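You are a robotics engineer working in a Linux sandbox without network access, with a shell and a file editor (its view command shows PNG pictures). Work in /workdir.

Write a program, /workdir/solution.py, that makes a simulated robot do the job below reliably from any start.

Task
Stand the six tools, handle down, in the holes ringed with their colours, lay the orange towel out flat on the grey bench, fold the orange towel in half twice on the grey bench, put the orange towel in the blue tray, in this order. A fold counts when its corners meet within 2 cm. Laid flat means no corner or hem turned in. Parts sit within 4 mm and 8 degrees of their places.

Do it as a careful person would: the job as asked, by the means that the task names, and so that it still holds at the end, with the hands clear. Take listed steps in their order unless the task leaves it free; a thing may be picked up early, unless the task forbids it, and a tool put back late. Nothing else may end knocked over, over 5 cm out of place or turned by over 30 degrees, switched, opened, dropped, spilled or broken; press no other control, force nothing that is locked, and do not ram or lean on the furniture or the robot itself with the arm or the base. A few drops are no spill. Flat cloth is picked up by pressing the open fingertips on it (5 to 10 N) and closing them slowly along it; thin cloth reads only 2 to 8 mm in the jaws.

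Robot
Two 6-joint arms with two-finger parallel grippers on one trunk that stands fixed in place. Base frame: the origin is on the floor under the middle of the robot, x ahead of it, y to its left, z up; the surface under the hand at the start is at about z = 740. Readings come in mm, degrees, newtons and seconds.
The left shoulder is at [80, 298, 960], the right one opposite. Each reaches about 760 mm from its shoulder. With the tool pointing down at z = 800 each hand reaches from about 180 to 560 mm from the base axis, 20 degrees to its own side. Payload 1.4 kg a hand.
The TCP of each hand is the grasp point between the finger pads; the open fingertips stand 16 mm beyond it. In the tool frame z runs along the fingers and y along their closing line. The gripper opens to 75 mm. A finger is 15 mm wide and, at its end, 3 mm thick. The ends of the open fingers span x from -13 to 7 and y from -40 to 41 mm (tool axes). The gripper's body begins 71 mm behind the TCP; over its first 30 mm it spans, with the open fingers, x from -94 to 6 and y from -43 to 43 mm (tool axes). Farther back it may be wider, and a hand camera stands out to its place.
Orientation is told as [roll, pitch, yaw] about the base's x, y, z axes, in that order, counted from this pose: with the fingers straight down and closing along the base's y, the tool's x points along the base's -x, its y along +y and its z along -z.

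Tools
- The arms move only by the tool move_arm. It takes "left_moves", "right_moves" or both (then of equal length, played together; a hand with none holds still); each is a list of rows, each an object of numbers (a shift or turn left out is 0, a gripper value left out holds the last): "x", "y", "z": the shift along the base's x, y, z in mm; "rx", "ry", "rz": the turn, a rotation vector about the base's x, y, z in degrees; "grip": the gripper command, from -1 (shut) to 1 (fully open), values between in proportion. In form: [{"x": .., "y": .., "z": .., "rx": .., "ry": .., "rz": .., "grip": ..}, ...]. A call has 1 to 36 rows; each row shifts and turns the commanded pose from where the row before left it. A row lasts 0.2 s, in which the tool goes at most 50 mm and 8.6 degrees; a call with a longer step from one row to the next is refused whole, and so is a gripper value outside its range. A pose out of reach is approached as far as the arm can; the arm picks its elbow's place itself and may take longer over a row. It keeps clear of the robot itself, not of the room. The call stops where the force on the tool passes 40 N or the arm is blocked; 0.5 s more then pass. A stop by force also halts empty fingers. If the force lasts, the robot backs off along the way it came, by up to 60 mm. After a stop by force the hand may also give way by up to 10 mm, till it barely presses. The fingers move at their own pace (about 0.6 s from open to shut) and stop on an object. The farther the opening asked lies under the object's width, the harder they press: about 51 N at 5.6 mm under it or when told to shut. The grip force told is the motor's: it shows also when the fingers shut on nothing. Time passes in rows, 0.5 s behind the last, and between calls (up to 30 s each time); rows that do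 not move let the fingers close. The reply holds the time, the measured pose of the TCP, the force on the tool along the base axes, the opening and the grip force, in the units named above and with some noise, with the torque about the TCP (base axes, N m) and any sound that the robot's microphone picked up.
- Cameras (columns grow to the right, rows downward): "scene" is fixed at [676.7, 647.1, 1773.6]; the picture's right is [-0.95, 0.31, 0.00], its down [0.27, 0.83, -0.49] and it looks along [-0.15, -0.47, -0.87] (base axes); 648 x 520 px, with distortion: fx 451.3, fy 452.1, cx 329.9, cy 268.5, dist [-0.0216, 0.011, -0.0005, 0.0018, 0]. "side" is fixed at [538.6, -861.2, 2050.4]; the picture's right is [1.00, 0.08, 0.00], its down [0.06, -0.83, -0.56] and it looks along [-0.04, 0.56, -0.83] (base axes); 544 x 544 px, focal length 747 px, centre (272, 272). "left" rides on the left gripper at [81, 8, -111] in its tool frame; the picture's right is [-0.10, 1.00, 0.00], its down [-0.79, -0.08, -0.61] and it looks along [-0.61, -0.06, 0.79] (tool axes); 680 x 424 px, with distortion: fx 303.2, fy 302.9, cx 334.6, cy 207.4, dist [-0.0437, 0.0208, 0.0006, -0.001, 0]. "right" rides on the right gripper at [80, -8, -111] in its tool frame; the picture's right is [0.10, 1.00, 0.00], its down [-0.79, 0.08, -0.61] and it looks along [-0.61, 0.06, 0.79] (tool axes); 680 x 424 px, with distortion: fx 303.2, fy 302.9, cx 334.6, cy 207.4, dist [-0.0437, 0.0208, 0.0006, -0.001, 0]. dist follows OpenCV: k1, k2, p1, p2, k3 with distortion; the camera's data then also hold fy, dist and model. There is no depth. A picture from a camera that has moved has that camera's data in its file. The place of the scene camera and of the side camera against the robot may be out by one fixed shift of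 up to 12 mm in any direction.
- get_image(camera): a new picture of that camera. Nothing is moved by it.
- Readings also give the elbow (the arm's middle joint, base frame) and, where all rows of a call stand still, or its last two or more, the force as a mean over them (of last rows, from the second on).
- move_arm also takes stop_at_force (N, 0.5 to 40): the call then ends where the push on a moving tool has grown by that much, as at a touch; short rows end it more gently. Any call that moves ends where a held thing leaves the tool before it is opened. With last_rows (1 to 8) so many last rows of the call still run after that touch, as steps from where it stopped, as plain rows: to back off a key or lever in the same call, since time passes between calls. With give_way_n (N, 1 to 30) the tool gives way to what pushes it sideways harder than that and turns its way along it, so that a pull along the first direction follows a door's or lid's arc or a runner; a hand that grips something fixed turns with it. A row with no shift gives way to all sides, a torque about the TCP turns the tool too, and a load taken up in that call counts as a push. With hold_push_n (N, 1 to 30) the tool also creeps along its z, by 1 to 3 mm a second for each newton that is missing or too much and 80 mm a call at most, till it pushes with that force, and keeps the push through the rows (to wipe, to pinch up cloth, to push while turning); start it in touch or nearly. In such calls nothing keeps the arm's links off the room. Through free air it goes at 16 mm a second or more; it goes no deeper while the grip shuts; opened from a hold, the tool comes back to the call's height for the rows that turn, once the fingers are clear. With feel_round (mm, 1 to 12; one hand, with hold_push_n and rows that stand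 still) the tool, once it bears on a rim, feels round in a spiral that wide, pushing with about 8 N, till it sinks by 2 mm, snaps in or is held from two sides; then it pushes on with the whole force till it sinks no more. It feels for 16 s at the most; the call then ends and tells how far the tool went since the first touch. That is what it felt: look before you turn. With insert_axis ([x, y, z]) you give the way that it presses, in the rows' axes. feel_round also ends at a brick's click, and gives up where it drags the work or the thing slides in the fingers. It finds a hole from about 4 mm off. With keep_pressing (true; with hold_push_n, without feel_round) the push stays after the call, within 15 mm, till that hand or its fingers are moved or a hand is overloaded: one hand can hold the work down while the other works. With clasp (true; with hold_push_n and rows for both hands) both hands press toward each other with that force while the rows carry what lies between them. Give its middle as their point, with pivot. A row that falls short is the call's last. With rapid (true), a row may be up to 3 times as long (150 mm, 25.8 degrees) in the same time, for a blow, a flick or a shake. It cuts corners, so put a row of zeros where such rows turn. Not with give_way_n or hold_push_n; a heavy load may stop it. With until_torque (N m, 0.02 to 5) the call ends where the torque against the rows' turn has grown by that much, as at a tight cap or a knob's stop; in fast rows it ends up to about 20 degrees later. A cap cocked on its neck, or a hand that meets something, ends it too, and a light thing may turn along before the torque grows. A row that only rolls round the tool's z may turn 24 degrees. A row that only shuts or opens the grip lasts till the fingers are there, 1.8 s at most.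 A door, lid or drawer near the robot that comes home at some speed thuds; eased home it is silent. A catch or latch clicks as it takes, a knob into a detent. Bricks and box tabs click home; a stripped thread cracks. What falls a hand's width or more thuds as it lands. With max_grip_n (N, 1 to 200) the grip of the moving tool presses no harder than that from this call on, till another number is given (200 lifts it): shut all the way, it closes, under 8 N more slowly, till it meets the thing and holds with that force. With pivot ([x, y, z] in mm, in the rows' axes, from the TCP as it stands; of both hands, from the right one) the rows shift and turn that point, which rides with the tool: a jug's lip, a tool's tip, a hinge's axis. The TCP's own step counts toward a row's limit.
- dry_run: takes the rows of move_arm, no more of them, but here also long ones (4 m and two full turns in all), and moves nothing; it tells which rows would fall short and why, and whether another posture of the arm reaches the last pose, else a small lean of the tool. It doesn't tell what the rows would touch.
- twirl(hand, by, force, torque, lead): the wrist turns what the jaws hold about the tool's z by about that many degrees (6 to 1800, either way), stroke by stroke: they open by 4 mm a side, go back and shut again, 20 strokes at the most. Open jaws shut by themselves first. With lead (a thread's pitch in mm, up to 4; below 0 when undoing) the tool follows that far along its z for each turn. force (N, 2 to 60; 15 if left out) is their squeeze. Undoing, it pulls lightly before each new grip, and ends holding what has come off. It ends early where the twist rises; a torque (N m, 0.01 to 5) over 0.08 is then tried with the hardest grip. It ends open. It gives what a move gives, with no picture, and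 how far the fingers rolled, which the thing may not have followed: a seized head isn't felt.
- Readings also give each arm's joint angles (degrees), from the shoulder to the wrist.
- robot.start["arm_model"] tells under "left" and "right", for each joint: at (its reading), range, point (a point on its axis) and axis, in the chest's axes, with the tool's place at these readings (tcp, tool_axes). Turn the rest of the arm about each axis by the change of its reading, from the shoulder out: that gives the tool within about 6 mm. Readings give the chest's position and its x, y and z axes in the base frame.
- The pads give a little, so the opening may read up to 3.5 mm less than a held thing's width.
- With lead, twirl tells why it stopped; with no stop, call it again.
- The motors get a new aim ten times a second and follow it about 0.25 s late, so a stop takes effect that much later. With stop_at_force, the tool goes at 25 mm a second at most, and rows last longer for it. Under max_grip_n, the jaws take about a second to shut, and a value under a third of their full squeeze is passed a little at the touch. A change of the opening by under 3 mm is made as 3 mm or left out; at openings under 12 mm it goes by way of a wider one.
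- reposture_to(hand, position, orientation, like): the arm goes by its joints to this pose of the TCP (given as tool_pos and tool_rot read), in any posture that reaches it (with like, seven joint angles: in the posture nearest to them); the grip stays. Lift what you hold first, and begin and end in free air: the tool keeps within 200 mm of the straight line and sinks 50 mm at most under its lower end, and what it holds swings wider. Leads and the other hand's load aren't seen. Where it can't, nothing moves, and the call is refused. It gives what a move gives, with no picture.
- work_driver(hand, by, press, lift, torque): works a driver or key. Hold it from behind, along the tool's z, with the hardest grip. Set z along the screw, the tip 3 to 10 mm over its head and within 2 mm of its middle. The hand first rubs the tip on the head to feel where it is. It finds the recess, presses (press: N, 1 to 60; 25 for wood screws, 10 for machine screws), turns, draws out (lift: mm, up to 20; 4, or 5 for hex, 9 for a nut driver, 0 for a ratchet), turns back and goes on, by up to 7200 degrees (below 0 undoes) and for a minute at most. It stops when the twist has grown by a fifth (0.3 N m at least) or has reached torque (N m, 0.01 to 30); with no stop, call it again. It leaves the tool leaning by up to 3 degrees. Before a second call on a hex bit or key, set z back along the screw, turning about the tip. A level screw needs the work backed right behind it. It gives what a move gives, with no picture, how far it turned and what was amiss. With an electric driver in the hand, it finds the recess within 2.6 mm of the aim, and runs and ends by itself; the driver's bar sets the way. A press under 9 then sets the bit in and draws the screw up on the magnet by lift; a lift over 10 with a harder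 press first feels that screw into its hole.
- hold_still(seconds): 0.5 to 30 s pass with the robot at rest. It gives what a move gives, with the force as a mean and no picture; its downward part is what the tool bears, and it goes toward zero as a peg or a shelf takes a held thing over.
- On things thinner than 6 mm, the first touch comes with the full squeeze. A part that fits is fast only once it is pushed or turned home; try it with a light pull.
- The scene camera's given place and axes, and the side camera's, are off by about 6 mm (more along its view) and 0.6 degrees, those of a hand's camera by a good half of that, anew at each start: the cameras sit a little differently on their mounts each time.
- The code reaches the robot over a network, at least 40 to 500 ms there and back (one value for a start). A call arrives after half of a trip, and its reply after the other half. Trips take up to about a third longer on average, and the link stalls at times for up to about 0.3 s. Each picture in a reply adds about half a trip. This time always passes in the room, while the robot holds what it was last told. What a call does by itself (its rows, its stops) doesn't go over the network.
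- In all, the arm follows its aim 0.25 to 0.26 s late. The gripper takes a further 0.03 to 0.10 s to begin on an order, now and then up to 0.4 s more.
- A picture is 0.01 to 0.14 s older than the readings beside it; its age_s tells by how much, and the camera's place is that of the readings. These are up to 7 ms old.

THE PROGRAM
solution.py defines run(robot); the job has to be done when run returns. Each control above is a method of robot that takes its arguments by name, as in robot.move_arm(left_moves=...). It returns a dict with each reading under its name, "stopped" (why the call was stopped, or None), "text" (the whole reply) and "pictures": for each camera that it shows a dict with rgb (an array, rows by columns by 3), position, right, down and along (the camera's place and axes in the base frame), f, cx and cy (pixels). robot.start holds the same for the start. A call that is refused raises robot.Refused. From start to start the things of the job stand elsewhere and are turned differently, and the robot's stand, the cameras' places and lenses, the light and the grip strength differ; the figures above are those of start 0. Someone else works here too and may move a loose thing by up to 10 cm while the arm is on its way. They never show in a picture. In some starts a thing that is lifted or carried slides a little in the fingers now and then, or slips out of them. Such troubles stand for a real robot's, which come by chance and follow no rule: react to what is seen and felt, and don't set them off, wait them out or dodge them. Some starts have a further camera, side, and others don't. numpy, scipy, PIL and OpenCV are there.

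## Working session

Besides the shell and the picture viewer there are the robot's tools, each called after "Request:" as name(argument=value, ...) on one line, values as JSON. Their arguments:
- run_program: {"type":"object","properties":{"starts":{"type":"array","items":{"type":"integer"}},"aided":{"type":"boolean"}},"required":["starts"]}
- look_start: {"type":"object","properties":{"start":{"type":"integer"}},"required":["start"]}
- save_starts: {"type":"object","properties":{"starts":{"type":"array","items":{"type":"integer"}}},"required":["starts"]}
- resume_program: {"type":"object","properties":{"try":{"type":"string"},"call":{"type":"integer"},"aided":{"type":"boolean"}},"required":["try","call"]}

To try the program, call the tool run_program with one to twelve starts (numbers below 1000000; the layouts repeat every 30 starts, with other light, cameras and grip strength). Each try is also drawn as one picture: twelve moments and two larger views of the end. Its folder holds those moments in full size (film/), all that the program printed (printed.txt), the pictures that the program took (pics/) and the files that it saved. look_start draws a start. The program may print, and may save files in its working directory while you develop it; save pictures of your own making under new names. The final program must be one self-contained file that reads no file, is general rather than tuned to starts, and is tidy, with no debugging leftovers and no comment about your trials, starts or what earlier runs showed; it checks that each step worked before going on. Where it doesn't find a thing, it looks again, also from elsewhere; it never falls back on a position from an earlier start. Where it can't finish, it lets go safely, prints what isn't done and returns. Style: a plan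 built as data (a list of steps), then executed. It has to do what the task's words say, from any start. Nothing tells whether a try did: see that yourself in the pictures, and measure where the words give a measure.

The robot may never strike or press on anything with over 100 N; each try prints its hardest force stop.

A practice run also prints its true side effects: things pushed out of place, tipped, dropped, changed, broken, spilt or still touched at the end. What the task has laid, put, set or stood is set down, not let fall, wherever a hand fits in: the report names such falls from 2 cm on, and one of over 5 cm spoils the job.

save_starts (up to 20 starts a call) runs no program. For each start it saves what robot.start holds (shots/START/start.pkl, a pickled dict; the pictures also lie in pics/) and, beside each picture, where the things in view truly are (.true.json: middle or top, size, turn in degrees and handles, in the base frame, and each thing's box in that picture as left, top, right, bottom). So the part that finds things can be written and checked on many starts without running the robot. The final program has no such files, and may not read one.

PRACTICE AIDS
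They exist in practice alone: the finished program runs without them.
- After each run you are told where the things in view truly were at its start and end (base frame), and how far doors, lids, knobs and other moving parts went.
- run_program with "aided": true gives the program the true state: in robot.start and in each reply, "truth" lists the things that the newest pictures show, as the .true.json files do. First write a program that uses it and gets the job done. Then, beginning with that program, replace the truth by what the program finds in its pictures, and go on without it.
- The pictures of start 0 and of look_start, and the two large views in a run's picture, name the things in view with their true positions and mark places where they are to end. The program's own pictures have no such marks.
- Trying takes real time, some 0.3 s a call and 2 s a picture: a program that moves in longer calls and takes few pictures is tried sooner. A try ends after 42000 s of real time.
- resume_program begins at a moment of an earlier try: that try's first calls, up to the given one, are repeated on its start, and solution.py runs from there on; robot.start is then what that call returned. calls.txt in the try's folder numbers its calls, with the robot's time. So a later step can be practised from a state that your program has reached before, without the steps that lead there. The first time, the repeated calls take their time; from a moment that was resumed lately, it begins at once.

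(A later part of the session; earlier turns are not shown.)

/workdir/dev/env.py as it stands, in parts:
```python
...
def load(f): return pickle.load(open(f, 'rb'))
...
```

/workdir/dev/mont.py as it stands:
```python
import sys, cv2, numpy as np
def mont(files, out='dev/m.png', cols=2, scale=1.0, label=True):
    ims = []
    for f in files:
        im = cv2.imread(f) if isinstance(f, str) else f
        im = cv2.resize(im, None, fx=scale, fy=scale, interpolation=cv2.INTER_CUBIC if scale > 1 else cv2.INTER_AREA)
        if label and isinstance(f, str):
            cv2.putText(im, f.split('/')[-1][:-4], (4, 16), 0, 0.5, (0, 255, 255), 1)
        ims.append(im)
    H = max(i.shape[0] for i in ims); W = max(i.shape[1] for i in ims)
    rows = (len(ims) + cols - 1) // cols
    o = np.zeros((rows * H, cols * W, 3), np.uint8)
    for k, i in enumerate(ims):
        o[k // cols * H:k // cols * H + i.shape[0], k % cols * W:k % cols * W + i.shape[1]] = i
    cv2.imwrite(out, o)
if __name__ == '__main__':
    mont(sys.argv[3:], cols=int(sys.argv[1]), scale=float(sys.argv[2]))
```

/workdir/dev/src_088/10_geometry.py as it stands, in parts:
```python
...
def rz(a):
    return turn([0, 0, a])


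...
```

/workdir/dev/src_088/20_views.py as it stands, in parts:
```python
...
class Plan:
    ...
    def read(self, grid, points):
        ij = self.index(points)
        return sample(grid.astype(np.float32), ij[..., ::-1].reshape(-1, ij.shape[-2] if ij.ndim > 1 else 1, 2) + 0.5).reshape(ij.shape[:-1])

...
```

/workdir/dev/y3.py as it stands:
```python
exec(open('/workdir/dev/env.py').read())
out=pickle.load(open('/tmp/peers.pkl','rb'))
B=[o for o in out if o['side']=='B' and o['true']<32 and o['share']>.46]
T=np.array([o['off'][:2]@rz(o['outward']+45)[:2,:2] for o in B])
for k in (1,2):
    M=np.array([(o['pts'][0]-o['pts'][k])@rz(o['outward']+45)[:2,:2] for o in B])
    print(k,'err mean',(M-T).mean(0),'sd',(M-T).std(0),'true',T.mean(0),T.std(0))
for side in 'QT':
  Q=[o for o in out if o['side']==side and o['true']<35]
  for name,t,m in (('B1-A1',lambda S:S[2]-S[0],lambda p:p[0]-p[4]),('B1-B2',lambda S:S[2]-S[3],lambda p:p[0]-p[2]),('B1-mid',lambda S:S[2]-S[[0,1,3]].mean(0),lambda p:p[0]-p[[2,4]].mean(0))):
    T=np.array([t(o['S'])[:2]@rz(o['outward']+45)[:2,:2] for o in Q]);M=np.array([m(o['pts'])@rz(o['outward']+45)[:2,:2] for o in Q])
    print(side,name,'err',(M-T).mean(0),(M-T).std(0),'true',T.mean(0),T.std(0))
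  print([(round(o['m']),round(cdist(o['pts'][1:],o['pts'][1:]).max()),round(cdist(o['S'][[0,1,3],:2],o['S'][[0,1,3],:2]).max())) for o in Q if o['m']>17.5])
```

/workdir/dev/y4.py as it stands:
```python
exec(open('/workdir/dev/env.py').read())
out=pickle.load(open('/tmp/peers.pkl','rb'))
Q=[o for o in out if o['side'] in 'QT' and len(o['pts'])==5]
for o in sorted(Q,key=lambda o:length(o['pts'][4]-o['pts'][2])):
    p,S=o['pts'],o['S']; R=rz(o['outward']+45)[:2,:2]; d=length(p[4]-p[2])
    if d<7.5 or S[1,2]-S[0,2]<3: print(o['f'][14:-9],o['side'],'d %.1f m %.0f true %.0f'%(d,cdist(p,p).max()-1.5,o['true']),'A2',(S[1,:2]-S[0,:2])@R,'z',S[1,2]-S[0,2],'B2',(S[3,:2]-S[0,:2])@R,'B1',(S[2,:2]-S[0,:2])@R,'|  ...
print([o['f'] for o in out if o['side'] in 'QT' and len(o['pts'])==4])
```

View /workdir/dev/m.png

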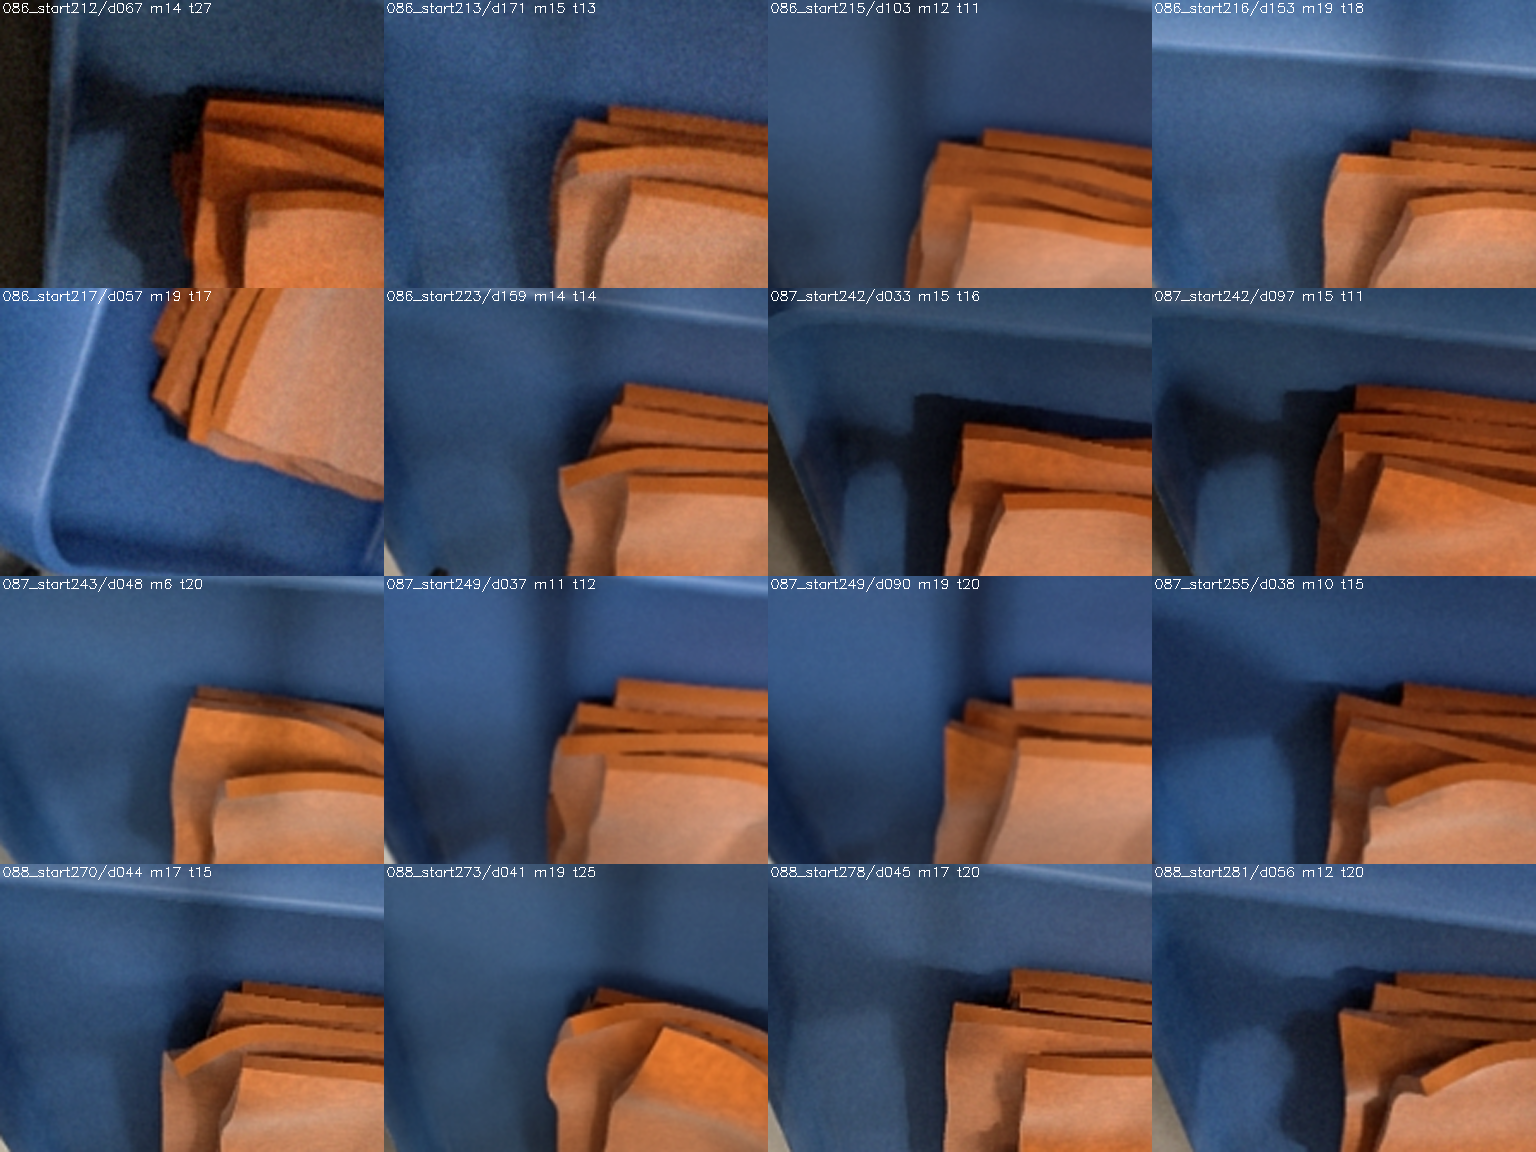

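```bash
cd /workdir/dev; cat > y7.py <<'E'
import glob,re,numpy as np,json
from scipy.spatial.distance import cdist
np.set_printoptions(precision=1,suppress=True,linewidth=200)
rows=[]
for f in sorted(glob.glob('/workdir/runs/08[4-8]_*/log.txt')):
    L=open(f).read().splitlines(); last=None; H=None
    def st(l):
        m=re.findall(r'\| (\[\[[-\d.,\[\]]*\]\])',l)
        return np.array(json.loads(m[-1])) if m else None
    for l in L:
        if ' TURN ' in l and H is None: H=st(l)
        if 'DONE turn the towel' in l and 'NOT' not in l: last=st(l)
        if 'DONE fold the towel in half again' in l and last is not None:
            S=st(l)
            if S is not None and S.any() and H is not None: rows.append((f[14:-8],H,last,S))
            last=None;H=None
        if 'STEP lay the towel flat' in l: H=None; last=None
print(len(rows))
X=[]
for f,H,T,S in rows:
    b0=(H[3]-H[2])[:2]; b=(T[3]-T[2])[:2]; a=(T[1]-T[0])[:2]; q=(S[3]-S[2])[:2]
    X.append([*b0,*b,*a,*q,*(S[2]-S[0])[:2],*(S[1]-S[0])[:2],cdist(S[:,:2],S[:,:2]).max()])
X=np.array(X)
for k in np.argsort(X[:,2]):
    x=X[k]; print(rows[k][0],'b0',x[:2],'b',x[2:4],'a',x[4:6],'B2-B1',x[6:8],'B1-A1',x[8:10],'A2-A1',x[10:12],'gap %.0f'%x[12])
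G=X[X[:,12]<33]
print(np.polyfit(G[:,2],G[:,6],1),np.corrcoef(G[:,2],G[:,6])[0,1], np.polyfit(G[:,3],G[:,7],1),np.corrcoef(G[:,3],G[:,7])[0,1])
E
python3 y7.py; python3 y4.py | cut -c1-200
```

```text
70
084_start155 b0 [-2.  2.] b [2. 2.] a [-7. -3.] B2-B1 [22.  1.] B1-A1 [-16.  -5.] A2-A1 [-7. -2.] gap 22
084_start165 b0 [-11.   6.] b [ 4. 13.] a [ 2. -3.] B2-B1 [20.  9.] B1-A1 [-17.  -8.] A2-A1 [ 2. -2.] gap 22
087_start241 b0 [4. 9.] b [ 6. -2.] a [ 6. -1.] B2-B1 [33. -6.] B1-A1 [-5. 11.] A2-A1 [ 6. -1.] gap 34
084_start167 b0 [1. 9.] b [8. 1.] a [ 8. -2.] B2-B1 [18.  9.] B1-A1 [-8.  2.] A2-A1 [ 8. -1.] gap 20
086_start213 b0 [-1. 10.] b [8. 0.] a [ 1. -9.] B2-B1 [25. -6.] B1-A1 [-17.   8.] A2-A1 [ 0. -9.] gap 26
085_start131 b0 [ 2. 11.] b [ 9. -2.] a [ 5. -2.] B2-B1 [19. -1.] B1-A1 [-14.  -9.] A2-A1 [ 5. -1.] gap 21
085_start189 b0 [ 3. 10.] b [9. 1.] a [7. 0.] B2-B1 [22.  2.] B1-A1 [2. 1.] A2-A1 [ 4. -2.] gap 24
085_start134 b0 [ 4. 12.] b [10. -1.] a [ 5. -3.] B2-B1 [16.  3.] B1-A1 [16.  4.] A2-A1 [ 6. -1.] gap 33
088_start273 b0 [-7. 11.] b [10. -2.] a [ 2. -7.] B2-B1 [ 14. -10.] B1-A1 [-8. -4.] A2-A1 [ 1. -8.] gap 17
088_start271 b0 [-4.  9.] b [10.  3.] a [5. 9.] B2-B1 [17.  1.] B1-A1 [-7.  4.] A2-A1 [6. 6.] gap 17
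084_start152 b0 [7. 8.] b [10. -7.] a [ 7. -1.] B2-B1 [18.  2.] B1-A1 [-9.  2.] A2-A1 [7. 1.] gap 18
088_start281 b0 [11. 10.] b [10. -6.] a [6. 1.] B2-B1 [ 28. -10.] B1-A1 [-15.   9.] A2-A1 [8. 0.] gap 30
085_start136 b0 [-3. 12.] b [11.  3.] a [ 8. -1.] B2-B1 [22.  2.] B1-A1 [ 7. -1.] A2-A1 [ 8. -1.] gap 29
085_start189 b0 [ 1. 11.] b [11.  0.] a [1. 3.] B2-B1 [20. -2.] B1-A1 [0. 3.] A2-A1 [0. 2.] gap 20
086_start210 b0 [-4. 11.] b [11.  4.] a [ 6. -2.] B2-B1 [17.  7.] B1-A1 [-4. -4.] A2-A1 [ 7. -3.] gap 18
086_start213 b0 [ 4. 13.] b [11. -5.] a [8. 2.] B2-B1 [16. -1.] B1-A1 [-11.  -1.] A2-A1 [8. 3.] gap 19
088_start272 b0 [ 5. 10.] b [11. -4.] a [3. 1.] B2-B1 [ 19. -11.] B1-A1 [ 4. 18.] A2-A1 [3. 2.] gap 24
084_start150 b0 [ 4. 10.] b [11. -3.] a [14.  1.] B2-B1 [18. -7.] B1-A1 [-2.  4.] A2-A1 [14.  0.] gap 19
088_start283 b0 [18. 13.] b [ 11. -18.] a [3. 1.] B2-B1 [ 15. -23.] B1-A1 [ 0. 16.] A2-A1 [4. 3.] gap 27
086_start223 b0 [-2. 13.] b [12.  2.] a [ 3. -3.] B2-B1 [19.  5.] B1-A1 [-7.  7.] A2-A1 [ 4. -3.] gap 20
084_start162 b0 [ 3. 12.] b [12. -1.] a [7. 3.] B2-B1 [18.  3.] B1-A1 [-9. -4.] A2-A1 [4. 2.] gap 18
085_start124 b0 [ 9. 14.] b [12. -6.] a [10. -1.] B2-B1 [16. -4.] B1-A1 [-1. -1.] A2-A1 [10. -3.] gap 16
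086_start216 b0 [ 3. 13.] b [12. -2.] a [ 6. -4.] B2-B1 [23. -1.] B1-A1 [-2.  0.] A2-A1 [ 7. -3.] gap 23
085_start186 b0 [12. 15.] b [ 12. -11.] a [ 8. -1.] B2-B1 [15. -8.] B1-A1 [8. 0.] A2-A1 [ 8. -1.] gap 24
087_start247 b0 [-17.  14.] b [12. 15.] a [10.  5.] B2-B1 [18.  7.] B1-A1 [2. 6.] A2-A1 [11.  4.] gap 24
088_start275 b0 [ 7. 14.] b [13. -3.] a [0. 0.] B2-B1 [13. -8.] B1-A1 [-14.   5.] A2-A1 [3. 0.] gap 18
085_start131 b0 [ 1. 14.] b [13. -1.] a [ 4. -4.] B2-B1 [18.  0.] B1-A1 [-8.  0.] A2-A1 [ 4. -2.] gap 18
084_start165 b0 [ 7. 12.] b [13. -5.] a [7. 3.] B2-B1 [13. -7.] B1-A1 [-16.  -7.] A2-A1 [8. 0.] gap 25
085_start134 b0 [ 2. 14.] b [13.  0.] a [ 5. 19.] B2-B1 [14.  7.] B1-A1 [-3. -6.] A2-A1 [ 9. 12.] gap 22
086_start213 b0 [ 7. 16.] b [13. -2.] a [  6. -14.] B2-B1 [19. -4.] B1-A1 [-12. -14.] A2-A1 [  6. -15.] gap 19
086_start212 b0 [-2. 17.] b [14.  4.] a [ -9. -11.] B2-B1 [16.  0.] B1-A1 [-21.  -2.] A2-A1 [ -7. -12.] gap 21
085_start133 b0 [ 2. 15.] b [14. -2.] a [12. 12.] B2-B1 [ 17. -12.] B1-A1 [ 4. 14.] A2-A1 [13.  4.] gap 21
085_start130 b0 [ 4. 14.] b [14. -3.] a [ -1. -13.] B2-B1 [22.  0.] B1-A1 [-17. -10.] A2-A1 [  1. -14.] gap 22
087_start241 b0 [13. 16.] b [ 14. -11.] a [8. 0.] B2-B1 [ 36. -10.] B1-A1 [-8.  3.] A2-A1 [12. -3.] gap 37
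085_start132 b0 [-1. 18.] b [15.  2.] a [8. 5.] B2-B1 [14.  5.] B1-A1 [-2. -5.] A2-A1 [9. 4.] gap 15
086_start210 b0 [-2. 19.] b [15.  4.] a [ 3. 25.] B2-B1 [21. 14.] B1-A1 [-26.  -5.] A2-A1 [ 5. 19.] gap 39
087_start249 b0 [-15.  16.] b [15. 12.] a [2. 9.] B2-B1 [16. 12.] B1-A1 [-7.  0.] A2-A1 [ 4. 10.] gap 20
085_start199 b0 [ 8. 16.] b [15. -8.] a [12.  5.] B2-B1 [14. -6.] B1-A1 [-6. -2.] A2-A1 [12.  4.] gap 19
087_start243 b0 [10. 19.] b [ 15. -10.] a [ 2. -9.] B2-B1 [ 12. -15.] B1-A1 [-7.  5.] A2-A1 [ 5. -8.] gap 19
086_start220 b0 [ 0. 18.] b [16.  1.] a [14.  5.] B2-B1 [17. -4.] B1-A1 [ 3. 11.] A2-A1 [16.  3.] gap 21
084_start159 b0 [12. 17.] b [ 16. -10.] a [13. -2.] B2-B1 [12. -4.] B1-A1 [-1.  3.] A2-A1 [12. -3.] gap 14
088_start278 b0 [-2. 15.] b [16.  3.] a [ 3. -3.] B2-B1 [16.  4.] B1-A1 [-2. -9.] A2-A1 [ 4. -2.] gap 16
087_start242 b0 [-1. 19.] b [16.  6.] a [ 7. 16.] B2-B1 [9. 5.] B1-A1 [-9. -4.] A2-A1 [6. 4.] gap 17
084_start157 b0 [ 4. 17.] b [17. -2.] a [12. -1.] B2-B1 [13.  1.] B1-A1 [-5. -4.] A2-A1 [11. -2.] gap 16
086_start217 b0 [-6. 17.] b [17.  1.] a [10. -1.] B2-B1 [4. 4.] B1-A1 [8. 2.] A2-A1 [11. -1.] gap 13
084_start164 b0 [ 9. 16.] b [17. -7.] a [12. -1.] B2-B1 [21. -2.] B1-A1 [-8.  7.] A2-A1 [11.  0.] gap 21
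088_start270 b0 [ 1. 17.] b [17. -3.] a [ 2. -2.] B2-B1 [13. -2.] B1-A1 [-1.  3.] A2-A1 [ 4. -1.] gap 13
086_start228 b0 [-4. 21.] b [17.  6.] a [11. 14.] B2-B1 [ 15. -13.] B1-A1 [ 1. 14.] A2-A1 [10.  3.] gap 20
087_start247 b0 [ 9. 19.] b [17. -8.] a [ 5. -1.] B2-B1 [ 20. -12.] B1-A1 [-10.   8.] A2-A1 [ 6. -3.] gap 23
088_start276 b0 [11. 15.] b [17. -9.] a [7. 0.] B2-B1 [ 4. -5.] B1-A1 [ 2. 14.] A2-A1 [7. 0.] gap 15
085_start121 b0 [ 1. 19.] b [17. -2.] a [ 9. -2.] B2-B1 [19. -4.] B1-A1 [-6.  0.] A2-A1 [12.  0.] gap 19
087_start254 b0 [ 8. 18.] b [18. -8.] a [13.  0.] B2-B1 [11. -3.] B1-A1 [9. 2.] A2-A1 [15.  0.] gap 20
085_start195 b0 [11. 20.] b [18. -7.] a [9. 1.] B2-B1 [10. -8.] B1-A1 [ 9. -7.] A2-A1 [10.  2.] gap 24
087_start248 b0 [-8. 18.] b [18.  7.] a [10.  6.] B2-B1 [22.  6.] B1-A1 [-12.   2.] A2-A1 [13.  8.] gap 26
087_start249 b0 [ 5. 19.] b [18. -7.] a [13.  0.] B2-B1 [14.  0.] B1-A1 [0. 1.] A2-A1 [14. -1.] gap 14
087_start240 b0 [ 4. 22.] b [18. -1.] a [16. 13.] B2-B1 [-3. -7.] B1-A1 [23. 14.] A2-A1 [17. 10.] gap 27
088_start277 b0 [ 7. 18.] b [18. -7.] a [ 5. -4.] B2-B1 [15. -9.] B1-A1 [-12.   7.] A2-A1 [ 5. -4.] gap 20
088_start282 b0 [ 8. 20.] b [18. -7.] a [7. 6.] B2-B1 [21. -7.] B1-A1 [-13.   9.] A2-A1 [7. 4.] gap 22
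086_start215 b0 [-5. 20.] b [19.  5.] a [13.  3.] B2-B1 [9. 2.] B1-A1 [4. 4.] A2-A1 [13.  2.] gap 14
085_start186 b0 [19. 21.] b [ 20. -18.] a [4. 6.] B2-B1 [ 20. -19.] B1-A1 [ 1. 24.] A2-A1 [6. 6.] gap 28
087_start242 b0 [17. 20.] b [ 20. -18.] a [13. -1.] B2-B1 [ 10. -16.] B1-A1 [-5.  9.] A2-A1 [ 6. -2.] gap 19
087_start255 b0 [-1. 22.] b [20.  1.] a [13. -1.] B2-B1 [ 7. -1.] B1-A1 [ 0. -1.] A2-A1 [12.  0.] gap 12
085_start132 b0 [ 7. 21.] b [20. -6.] a [12.  2.] B2-B1 [13. -4.] B1-A1 [ 1. -4.] A2-A1 [12.  1.] gap 16
085_start124 b0 [20. 18.] b [ 20. -20.] a [ 6. -1.] B2-B1 [ 14. -27.] B1-A1 [-7. 25.] A2-A1 [ 8. -2.] gap 31
087_start246 b0 [ 6. 23.] b [21. -7.] a [4. 0.] B2-B1 [34. -3.] B1-A1 [-31.   0.] A2-A1 [7. 0.] gap 38
088_start279 b0 [-5. 23.] b [21.  5.] a [7. 2.] B2-B1 [1. 8.] B1-A1 [7. 0.] A2-A1 [7. 0.] gap 11
084_start163 b0 [ 8. 23.] b [23. -7.] a [11.  0.] B2-B1 [ 1. -4.] B1-A1 [-2. -6.] A2-A1 [11. -1.] gap 15
084_start156 b0 [11. 24.] b [ 25. -10.] a [14.  0.] B2-B1 [ 2. -6.] B1-A1 [9. 3.] A2-A1 [16.  2.] gap 16
085_start130 b0 [-11.  24.] b [30. 11.] a [ 5. 50.] B2-B1 [23. 38.] B1-A1 [-12.  -8.] A2-A1 [ 9. 51.] gap 63
087_start245 b0 [ 8. 41.] b [ 38. -11.] a [ 8. -6.] B2-B1 [-13.   0.] B1-A1 [-6. -6.] A2-A1 [ 7. -6.] gap 26
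[-1. 29.] -0.7275285075892741 [ 0.8 -0.6] 0.7690244854205096
086_start210/d177 Q d 1.3 m 27 true 39 A2 [ 3.9 19.3] z 18.0 B2 [-5.5  8.7] B1 [-25.7  -6.5] | top [-24.8  -7.5] out [0.4 1.2]
088_start275/d062 Q d 2.0 m 37 true 42 A2 [4.  0.4] z 9.0 B2 [-3.5 -4.4] B1 [-36.  -10.9] | top [-33.6  -2.3] out [-0.8  1.9]
088_start275/d058 Q d 2.2 m 16 true 18 A2 [3.  0.3] z 8.0 B2 [-0.7 -3.1] B1 [-14.5   3.5] | top [-11.6   5.9] out [ 2.2 -0.4]
088_start275/d060 Q d 2.4 m 24 true 25 A2 [3.9 1.4] z 7.0 B2 [-0.7 -3.1] B1 [-20.6  -5.2] | top [-18.6  -3.1] out [2.  1.3]
088_start275/d061 Q d 2.6 m 48 true 50 A2 [4.  0.4] z 7.0 B2 [-0.7 -3.1] B1 [-39.7 -23.4] | top [-37.3 -17. ] out [0.7 2.5]
088_start277/d036 Q d 2.8 m 8 true 9 A2 [ 6.5 -3.2] z 5.0 B2 [ 4.2 -1.5] B1 [0.6 3.1] | top [-5.1  4.6] out [ 0.9 -2.6]
086_start213/d134 Q d 2.9 m 24 true 26 A2 [ 1.3 -8.9] z 4.0 B2 [7.6 3.1] B1 [-18.    5.5] | top [-16.8  12.2] out [ 2.7 -1.2]
088_start275/d059 Q d 3.0 m 17 true 20 A2 [3.  0.3] z 7.0 B2 [-1.7 -3.2] B1 [-15.1   9.4] | top [-13.1  10.8] out [2.5 1.6]
086_start213/d059 Q d 3.4 m 18 true 19 A2 [  6.8 -14.7] z 0.0 B2 [  7.9 -17.6] B1 [-11.2 -14.6] | top [-15.3   2.8] out [ 3.4 -0.2]
088_start277/d038 Q d 3.7 m 18 true 19 A2 [ 6.5 -3.2] z 5.0 B2 [ 4.4 -2.4] B1 [-12.8  -2.7] | top [-17.5  -2.5] out [ 1.3 -3.5]
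087_start242/d097 T d 3.9 m 15 true 11 A2 [3. 1.] z 8.0 B2 [ 2. -1.] B1 [-7. -3.] | top [-6.4 -0.8] out [3.9 0.1]
088_start272/d033 Q d 4.1 m 23 true 26 A2 [3.4 1.1] z 5.0 B2 [21.8 -0.2] B1 [-4.2  3.3] | top [-21.8   2.3] out [ 0.9 -4. ]
088_start277/d039 Q d 4.1 m 19 true 19 A2 [ 5.5 -3.3] z 5.0 B2 [ 3.4 -2.6] B1 [-13.5  -4.8] | top [-17.6  -3.5] out [ 1.7 -3.7]
088_start277/d037 Q d 4.1 m 9 true 9 A2 [ 5.6 -4.3] z 5.0 B2 [ 3.5 -3.6] B1 [-3.7 -2.5] | top [-6.4 -1. ] out [ 3.  -2.8]
088_start277/d035 Q d 4.2 m 18 true 20 A2 [ 5.5 -3.3] z 5.0 B2 [ 3.2 -1.6] B1 [-12.8   5.3] | top [-14.    7.3] out [ 3.3 -2.6]
086_start212/d062 Q d 4.7 m 17 true 21 A2 [ -4.8 -13. ] z 1.0 B2 [-4.6 -2.8] B1 [-20.3  -5.6] | top [-13.7  12.6] out [2.4 4.1]
086_start212/d067 T d 5.1 m 14 true 27 A2 [ -7.7 -23.1] z 0.0 B2 [ -7.4 -21.1] B1 [-18.2 -19.4] | top [-7.6  5.2] out [4.4 2.6]
086_start223/d154 Q d 5.2 m 20 true 20 A2 [ 4.3 -2.6] z 5.0 B2 [10.8 13.1] B1 [-7.6  6.3] | top [-9.1  6.6] out [5.1 1. ]
086_start210/d182 T d 5.8 m 44 true 48 A2 [11.3 12.7] z 13.0 B2 [7.2 6.8] B1 [-29.3 -12.3] | top [-27.9 -19.9] out [ 0.7 -5.8]
087_start243/d048 T d 5.8 m 6 true 20 A2 [  0.3 -17. ] z 0.0 B2 [  2.5 -19.9] B1 [ -7.6 -18.6] | top [-3.4 -3. ] out [ 2.8 -5.1]
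088_start276/d035 Q d 6.0 m 26 true 26 A2 [8.9 2.5] z 5.0 B2 [ 2.1 -1.9] B1 [-12.4 -12.7] | top [-11.4 -10.1] out [ 6.  -0.3]
087_start245/d095 Q d 6.4 m 14 true 26 A2 [ 7.8 -4.9] z 5.0 B2 [-17.9  -8.7] B1 [-5.  -6.8] | top [-14.7  -4.2] out [-2.6 -5.9]
087_start246/d051 Q d 6.6 m 33 true 38 A2 [7.  0.5] z 5.0 B2 [ 3.2 -2.8] B1 [-30.9  -2.2] | top [-25.5   1.2] out [6.4 1.5]
087_start243/d043 Q d 6.8 m 14 true 19 A2 [ 6.  -7.2] z 6.0 B2 [ 6.3 -9.2] B1 [-7.6  4. ] | top [-13.2  -1. ] out [ 1.1 -6.7]
088_start279/d058 Q d 6.9 m 8 true 13 A2 [6.9 0.9] z 16.0 B2 [ 8.8 10.2] B1 [5.4 4.7] | top [2.9 8.8] out [5.7 3.9]
088_start277/d045 T d 7.3 m 30 true 30 A2 [ 2.6 -4.3] z 5.0 B2 [-2.2 -1.8] B1 [-26.6 -13.3] | top [-26.7 -14.4] out [ 2.3 -6.9]
088_start282/d034 Q d 10.7 m 15 true 17 A2 [6.6 4.6] z 1.0 B2 [7.8 2.7] B1 [-7.7  8.4] | top [-3.9  8. ] out [10.6  1.2]
088_start282/d035 Q d 11.6 m 14 true 14 A2 [6.7 3.6] z 2.0 B2 [7.7 3.7] B1 [-6.2  2.5] | top [-1.9  2.4] out [11.5  0.8]
088_start271/d035 Q d 12.2 m 15 true 12 A2 [5.7 6.3] z 2.0 B2 [9.8 5.4] B1 [-1.  1.] | top [0.1 5.9] out [10.5  6.2]
088_start282/d033 Q d 12.3 m 23 true 22 A2 [6.6 4.6] z 1.0 B2 [7.8 2.7] B1 [-13.7   7.9] | top [-9.2 10.4] out [12.2  1.8]
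088_start271/d034 Q d 12.5 m 18 true 17 A2 [5.7 6.3] z 2.0 B2 [9.8 5.4] B1 [-7.2  3.7] | top [-7.8  8.2] out [10.5  6.8]
088_start276/d041 T d 13.5 m 26 true 24 A2 [11.6  1.6] z 2.0 B2 [ 5.2 -9.3] B1 [ -6.1 -14. ] | top [ -4.7 -14.8] out [  5.4 -12.3]
087_start249/d085 Q d 13.5 m 21 true 20 A2 [4.9 9.6] z 0.0 B2 [10.  11.2] B1 [-7.   0.6] | top [-6.6  6.3] out [ 8.8 10.2]
087_start249/d090 T d 14.5 m 19 true 20 A2 [9.9 7.2] z -1.0 B2 [13.9  8.2] B1 [-0.9 -5. ] | top [-0.3 -6.6] out [14.4  1.4]
086_start220/d150 Q d 20.1 m 24 true 21 A2 [15.2  5.7] z 0.0 B2 [18.5 10.4] B1 [ 1.1 11.4] | top [ 7.7 13.6] out [18.9  7. ]
['/workdir/runs/087_start247/d094_peer.pkl', '/workdir/runs/088_start282/d043_peer.pkl']
```

```bash
cd /workdir/dev; cat > y8.py <<'E'
import glob,re,numpy as np,json
np.set_printoptions(precision=0,suppress=True,linewidth=200)
def st(l):
    m=re.findall(r'\| (\[\[[-\d.,\[\]]*\]\])',l)
    return np.array(json.loads(m[-1])) if m else None
R=[]
for f in sorted(glob.glob('/workdir/runs/088_*/log.txt')):
    cur=None
    for l in open(f):
        if ' RELAY 2 ' in l:
            w=l.split(); sh=np.array(re.findall(r'\[([^\[\]]*)\]',l.split('|')[0])[-1].split(),float); cur=(int(w[4]),w[5],w[6],sh,st(l))
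        if ' RELAY 4' in l: cur=None
        if 'RDONE' in l and cur:
            S=st(l); n,kind,rel,sh,S0=cur
            R.append((f[23:26],n,kind,rel,sh,(S0[3]-S0[2]),(S[3]-S[2]),(S[1]-S0[1]-S[0]+S0[0])[:2])); cur=None
for r in sorted(R,key=lambda r:r[4][1]):
    if r[4][1]>2 or (r[1]==1 and r[2]=='low'): print(*r[:4],'asked',r[4],'got',(r[6]-r[5])[:2],'from',r[5],'to',r[6],'A moved',r[7])
E
python3 y8.py; python3 y3.py | head -9
```

```text
283 1 low up asked [ 17. -59.] got [ 14. -33.] from [-17.  69.   5.] to [-3. 36.  5.] A moved [ 0. -2.]
277 1 low iron asked [ -9. -19.] got [-17. -13.] from [ 9. 27.  2.] to [-8. 14.  6.] A moved [ 3. -1.]
270 1 low up asked [-4. -9.] got [ -2. -10.] from [ 4. 17.  3.] to [2. 7. 5.] A moved [1. 0.]
281 1 low iron asked [7. 1.] got [3. 2.] from [-6. 18. 18.] to [-3. 20. 21.] A moved [0. 0.]
278 1 low iron asked [-1.  2.] got [-1.  2.] from [1. 8. 6.] to [ 0. 10.  6.] A moved [0. 0.]
276 2 mid up asked [0. 3.] got [11.  4.] from [ 0. 11.  6.] to [11. 15. -3.] A moved [-1.  3.]
272 1 low up asked [7. 4.] got [14. -1.] from [-5. 15.  4.] to [ 9. 14. -1.] A moved [0. 0.]
272 1 skim up asked [1. 4.] got [5. 0.] from [ 0. 10.  5.] to [ 5. 10.  3.] A moved [0. 0.]
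276 1 skim iron asked [2. 4.] got [11.  4.] from [-2. 15.  6.] to [ 9. 19.  1.] A moved [ 0. -1.]
273 1 skim up asked [-4.  6.] got [-11.   3.] from [4. 8. 5.] to [-7. 11.  6.] A moved [0. 0.]
282 2 mid up asked [11.  6.] got [19. 12.] from [-11.   8.   6.] to [ 8. 20.  0.] A moved [1. 7.]
270 1 skim iron asked [-3.  7.] got [-1. 10.] from [2. 7. 5.] to [ 1. 17.  6.] A moved [0. 1.]
270 1 skim up asked [4. 8.] got [9. 6.] from [-5. 11.  6.] to [ 4. 17.  3.] A moved [0. 0.]
277 2 mid up asked [-3.  8.] got [ 6. 16.] from [ 3. 11.  6.] to [ 9. 27.  2.] A moved [-8. 10.]
282 1 skim up asked [6. 8.] got [7. 5.] from [-6. 11.  6.] to [ 1. 16.  6.] A moved [0. 0.]
273 1 skim up asked [1. 9.] got [9. 7.] from [-1. 10.  5.] to [ 8. 17.  0.] A moved [0. 0.]
278 1 low iron asked [-0.  9.] got [-3.  2.] from [ 0. 10.  6.] to [-3. 12.  6.] A moved [0. 0.]
271 2 low up asked [ 4. 10.] got [4. 3.] from [-4.  9.  5.] to [ 0. 12.  6.] A moved [-9. 12.]
283 2 low iron asked [-20.  11.] got [-2. 10.] from [20.  3.  3.] to [18. 13.  4.] A moved [-2. -1.]
1 err mean [0.5 1.2] sd [2.4 2. ] true [ 2.8 16.8] [6.8 3.8]
2 err mean [-1.5  0.3] sd [3.1 2.3] true [ 2.8 16.8] [6.8 3.8]
Q B1-A1 err [-0.6  3. ] [4.6 3.7] true [-3.9  1.8] [9.1 7.3]
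Q B1-B2 err [-1.   2.3] [4.5 4.4] true [-13.5   1.3] [7.8 7.8]
Q B1-mid err [-0.3  2.6] [4.1 3.2] true [-9.2  1.6] [7.9 6.6]
[(18, 16, 13), (99, 5, 19), (99, 16, 14), (24, 21, 21), (24, 25, 21), (20, 18, 17), (21, 22, 16), (29, 31, 21), (25, 14, 11), (24, 26, 24), (25, 20, 15), (21, 21, 15), (22, 23, 20), (18, 17, 11), (18, 15, 11), (27, 29, 11), (23, 24, 11), (27, 29, 11), (20, 12, 24), (23, 8, 22), (19, 20, 20), (23, 19, 18), (18, 14, 15), (19, 13, 15), (23, 13, 14), (22, 13, 14), (25, 13, 15), (99, 10, 5), (99, 9, 6), (99, 9, 6), (22, 17, 13), (21, 11, 8), (27, 26, 12), (26, 26, 9), (18, 4, 6), (99, 5, 7), (18, 4, 7), (19, 4, 6), (30, 16, 13), (18, 14, 13), (23, 16, 8), (24, 18, 17), (25, 19, 16), (19, 17, 16)]Traceback (most recent call last):
  File "/workdir/dev/y3.py", line 11, in <module>
    T=np.array([t(o['S'])[:2]@rz(o['outward']+45)[:2,:2] for o in Q]);M=np.array([m(o['pts'])@rz(o['outward']+45)[:2,:2] for o in Q])
                                                                                  ~^^^^^^^^^^
  File "/workdir/dev/y3.py", line 10, in <lambda>
    for name,t,m in (('B1-A1',lambda S:S[2]-S[0],lambda p:p[0]-p[4]),('B1-B2',lambda S:S[2]-S[3],lambda p:p[0]-p[2]),('B1-mid',lambda S:S[2]-S[[0,1,3]].mean(0),lambda p:p[0]-p[[2,4]].mean(0))):
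                                                               ~^^^
IndexError: index 4 is out of bounds for axis 0 with size 4
```

```bash
cd /workdir/dev; python3 - <<'E'
exec(open('/workdir/dev/env.py').read())
out=pickle.load(open('/tmp/peers.pkl','rb'))
for o in out:
    within=((o['xy']-o['pts'][0])@rz(o['outward']+135)[:2,:2]>8).all(-1)&o['stack']
    o['q']=o['upper'][within].mean()
    o['m']=cdist(o['pts'],o['pts']).max()-(2.8 if o['side'] in 'AB' else 1.5)
for side in 'ABQT':
    R=sorted([o for o in out if o['side']==side],key=lambda o:o['q'])
    print(side,np.percentile([o['q']*100 for o in R],[5,25,50]))
    for o in R[:9]: print('   ',o['f'][14:-9],'q %.2f share %.2f m %.1f true %.1f'%(o['q'],o['share'],o['m'],o['true']),o['off'])
    print('   big misses',[(o['f'][18:-9],round(o['q'],2),round(o['m']),round(o['true'])) for o in R if o['true']-o['m']>6])
E
```

```text
A [96.5 98.1 98.8]
    086_start226/d042 q 0.59 share 0.29 m 23.9 true 21.5 [ -8. -20.  39.]
    086_start210/d130 q 0.92 share 0.48 m 33.6 true 52.0 [-51.  10.  10.]
    086_start220/d044 q 0.94 share 0.80 m 3.7 true 17.0 [ 1. 17. -2.]
    087_start255/d067 q 0.96 share 0.80 m 16.5 true 8.9 [-4.  8.  3.]
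    087_start240/d039 q 0.96 share 0.85 m 3.4 true 17.5 [-4. 17.  0.]
    086_start210/d046 q 0.97 share 0.86 m 2.5 true 7.3 [2. 7. 9.]
    088_start275/d047 q 0.97 share 0.76 m 13.9 true 13.6 [-4. 13. 10.]
    088_start278/d027 q 0.97 share 0.83 m 2.9 true 4.5 [2. 4. 5.]
    088_start279/d049 q 0.97 share 0.86 m 7.9 true 6.3 [-2.  6. 16.]
   big misses [('start210/d130', np.float64(0.92), 34, 52), ('start220/d044', np.float64(0.94), 4, 17), ('start240/d039', np.float64(0.96), 3, 17), ('start213/d126', np.float64(0.97), 2, 9), ('start251/d072', np.float64(0.97), 2, 12), ('start255/d025', np.float64(0.97), 4, 13), ('start210/d111', np.float64(0.98), 1, 11), ('start242/d020', np.float64(0.98), 4, 14), ('start223/d086', np.float64(0.98), 3, 13), ('start228/d042', np.float64(0.98), 3, 15), ('start220/d098', np.float64(0.98), 0, 14), ('start228/d061', np.float64(0.98), 3, 9), ('start254/d022', np.float64(0.99), 3, 13), ('start248/d023', np.float64(0.99), 8, 14), ('start273/d020', np.float64(0.99), 2, 10), ('start249/d024', np.float64(0.99), 2, 13), ('start220/d074', np.float64(0.99), 6, 17), ('start240/d055', np.float64(0.99), 3, 9), ('start213/d097', np.float64(0.99), 3, 12), ('start213/d050', np.float64(0.99), 3, 15), ('start216/d082', np.float64(0.99), 5, 12), ('start217/d044', np.float64(0.99), 4, 11), ('start245/d055', np.float64(1.0), 2, 10), ('start245/d087', np.float64(1.0), 2, 9)]
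B [87.8 97.8 98.5]
    088_start283/d022 q 0.30 share 0.39 m 1.7 true 71.1 [-17.  69.   5.]
    086_start226/d041 q 0.44 share 0.43 m 1.8 true 98.3 [-97.  16.  16.]
    087_start248/d086 q 0.57 share 0.40 m 7.3 true 13.0 [-11.   7.   6.]
    086_start210/d129 q 0.79 share 0.30 m 19.4 true 45.1 [-44.  10.   0.]
    087_start247/d080 q 0.86 share 0.41 m 15.6 true 22.0 [-17.  14.   0.]
    087_start245/d086 q 0.88 share 0.56 m 18.4 true 41.8 [ 8. 41.  4.]
    088_start273/d022 q 0.92 share 0.63 m 9.6 true 13.0 [-7. 11.  6.]
    087_start240/d054 q 0.92 share 0.64 m 18.3 true 17.5 [ 7. 16.  3.]
    086_start223/d067 q 0.95 share 0.48 m 22.5 true 22.6 [-5. 22. 21.]
   big misses [('start283/d022', np.float64(0.3), 2, 71), ('start226/d041', np.float64(0.44), 2, 98), ('start210/d129', np.float64(0.79), 19, 45), ('start247/d080', np.float64(0.86), 16, 22), ('start245/d086', np.float64(0.88), 18, 42), ('start212/d053', np.float64(0.98), 10, 17)]
Q [94.4 98.7 99.4]
    087_start246/d051 q 0.89 share 0.45 m 32.7 true 38.0 [-31.   0.  17.]
    086_start212/d062 q 0.93 share 0.61 m 17.1 true 21.1 [-21.  -2.  28.]
    088_start273/d033 q 0.94 share 0.55 m 23.4 true 22.2 [-16. -10.  17.]
    088_start283/d037 q 0.94 share 0.65 m 39.5 true 37.1 [36.  9.  7.]
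    088_start270/d038 q 0.94 share 0.64 m 18.0 true 11.2 [-1.  6. 20.]
    088_start270/d037 q 0.95 share 0.63 m 16.3 true 13.2 [-3.  7. 19.]
    088_start281/d050 q 0.95 share 0.61 m 15.6 true 19.3 [-6.  3. 31.]
    088_start281/d048 q 0.96 share 0.52 m 15.5 true 21.9 [-8.  5. 30.]
    088_start281/d049 q 0.96 share 0.53 m 17.2 true 21.0 [-7.  5. 31.]
   big misses [('start281/d048', np.float64(0.96), 15, 22), ('start283/d038', np.float64(0.99), 11, 24), ('start245/d095', np.float64(0.99), 14, 26), ('start210/d177', np.float64(0.99), 27, 39)]
T [96.1 99.2 99.6]
    086_start217/d057 q 0.92 share 0.77 m 19.0 true 17.5 [  2. -14.  20.]
    086_start210/d059 q 0.95 share 0.53 m 22.8 true 17.1 [-8.  6. 21.]
    088_start282/d043 q 0.98 share 0.70 m 11.9 true 14.8 [-6.  4. 23.]
    086_start212/d067 q 0.98 share 0.60 m 13.7 true 26.6 [-22.  15.  24.]
    086_start213/d171 q 0.99 share 0.67 m 14.7 true 13.3 [-3.  5. 19.]
    088_start272/d042 q 0.99 share 0.56 m 32.9 true 24.0 [ 17. -17.  25.]
    086_start228/d154 q 0.99 share 0.60 m 27.0 true 23.2 [ 5. -6. 26.]
    088_start278/d045 q 0.99 share 0.58 m 16.6 true 19.9 [ 4.  6. 18.]
    088_start281/d056 q 0.99 share 0.70 m 12.2 true 20.2 [-5.  7. 28.]
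   big misses [('start212/d067', np.float64(0.98), 14, 27), ('start281/d056', np.float64(0.99), 12, 20), ('start243/d048', np.float64(1.0), 6, 20)]
```

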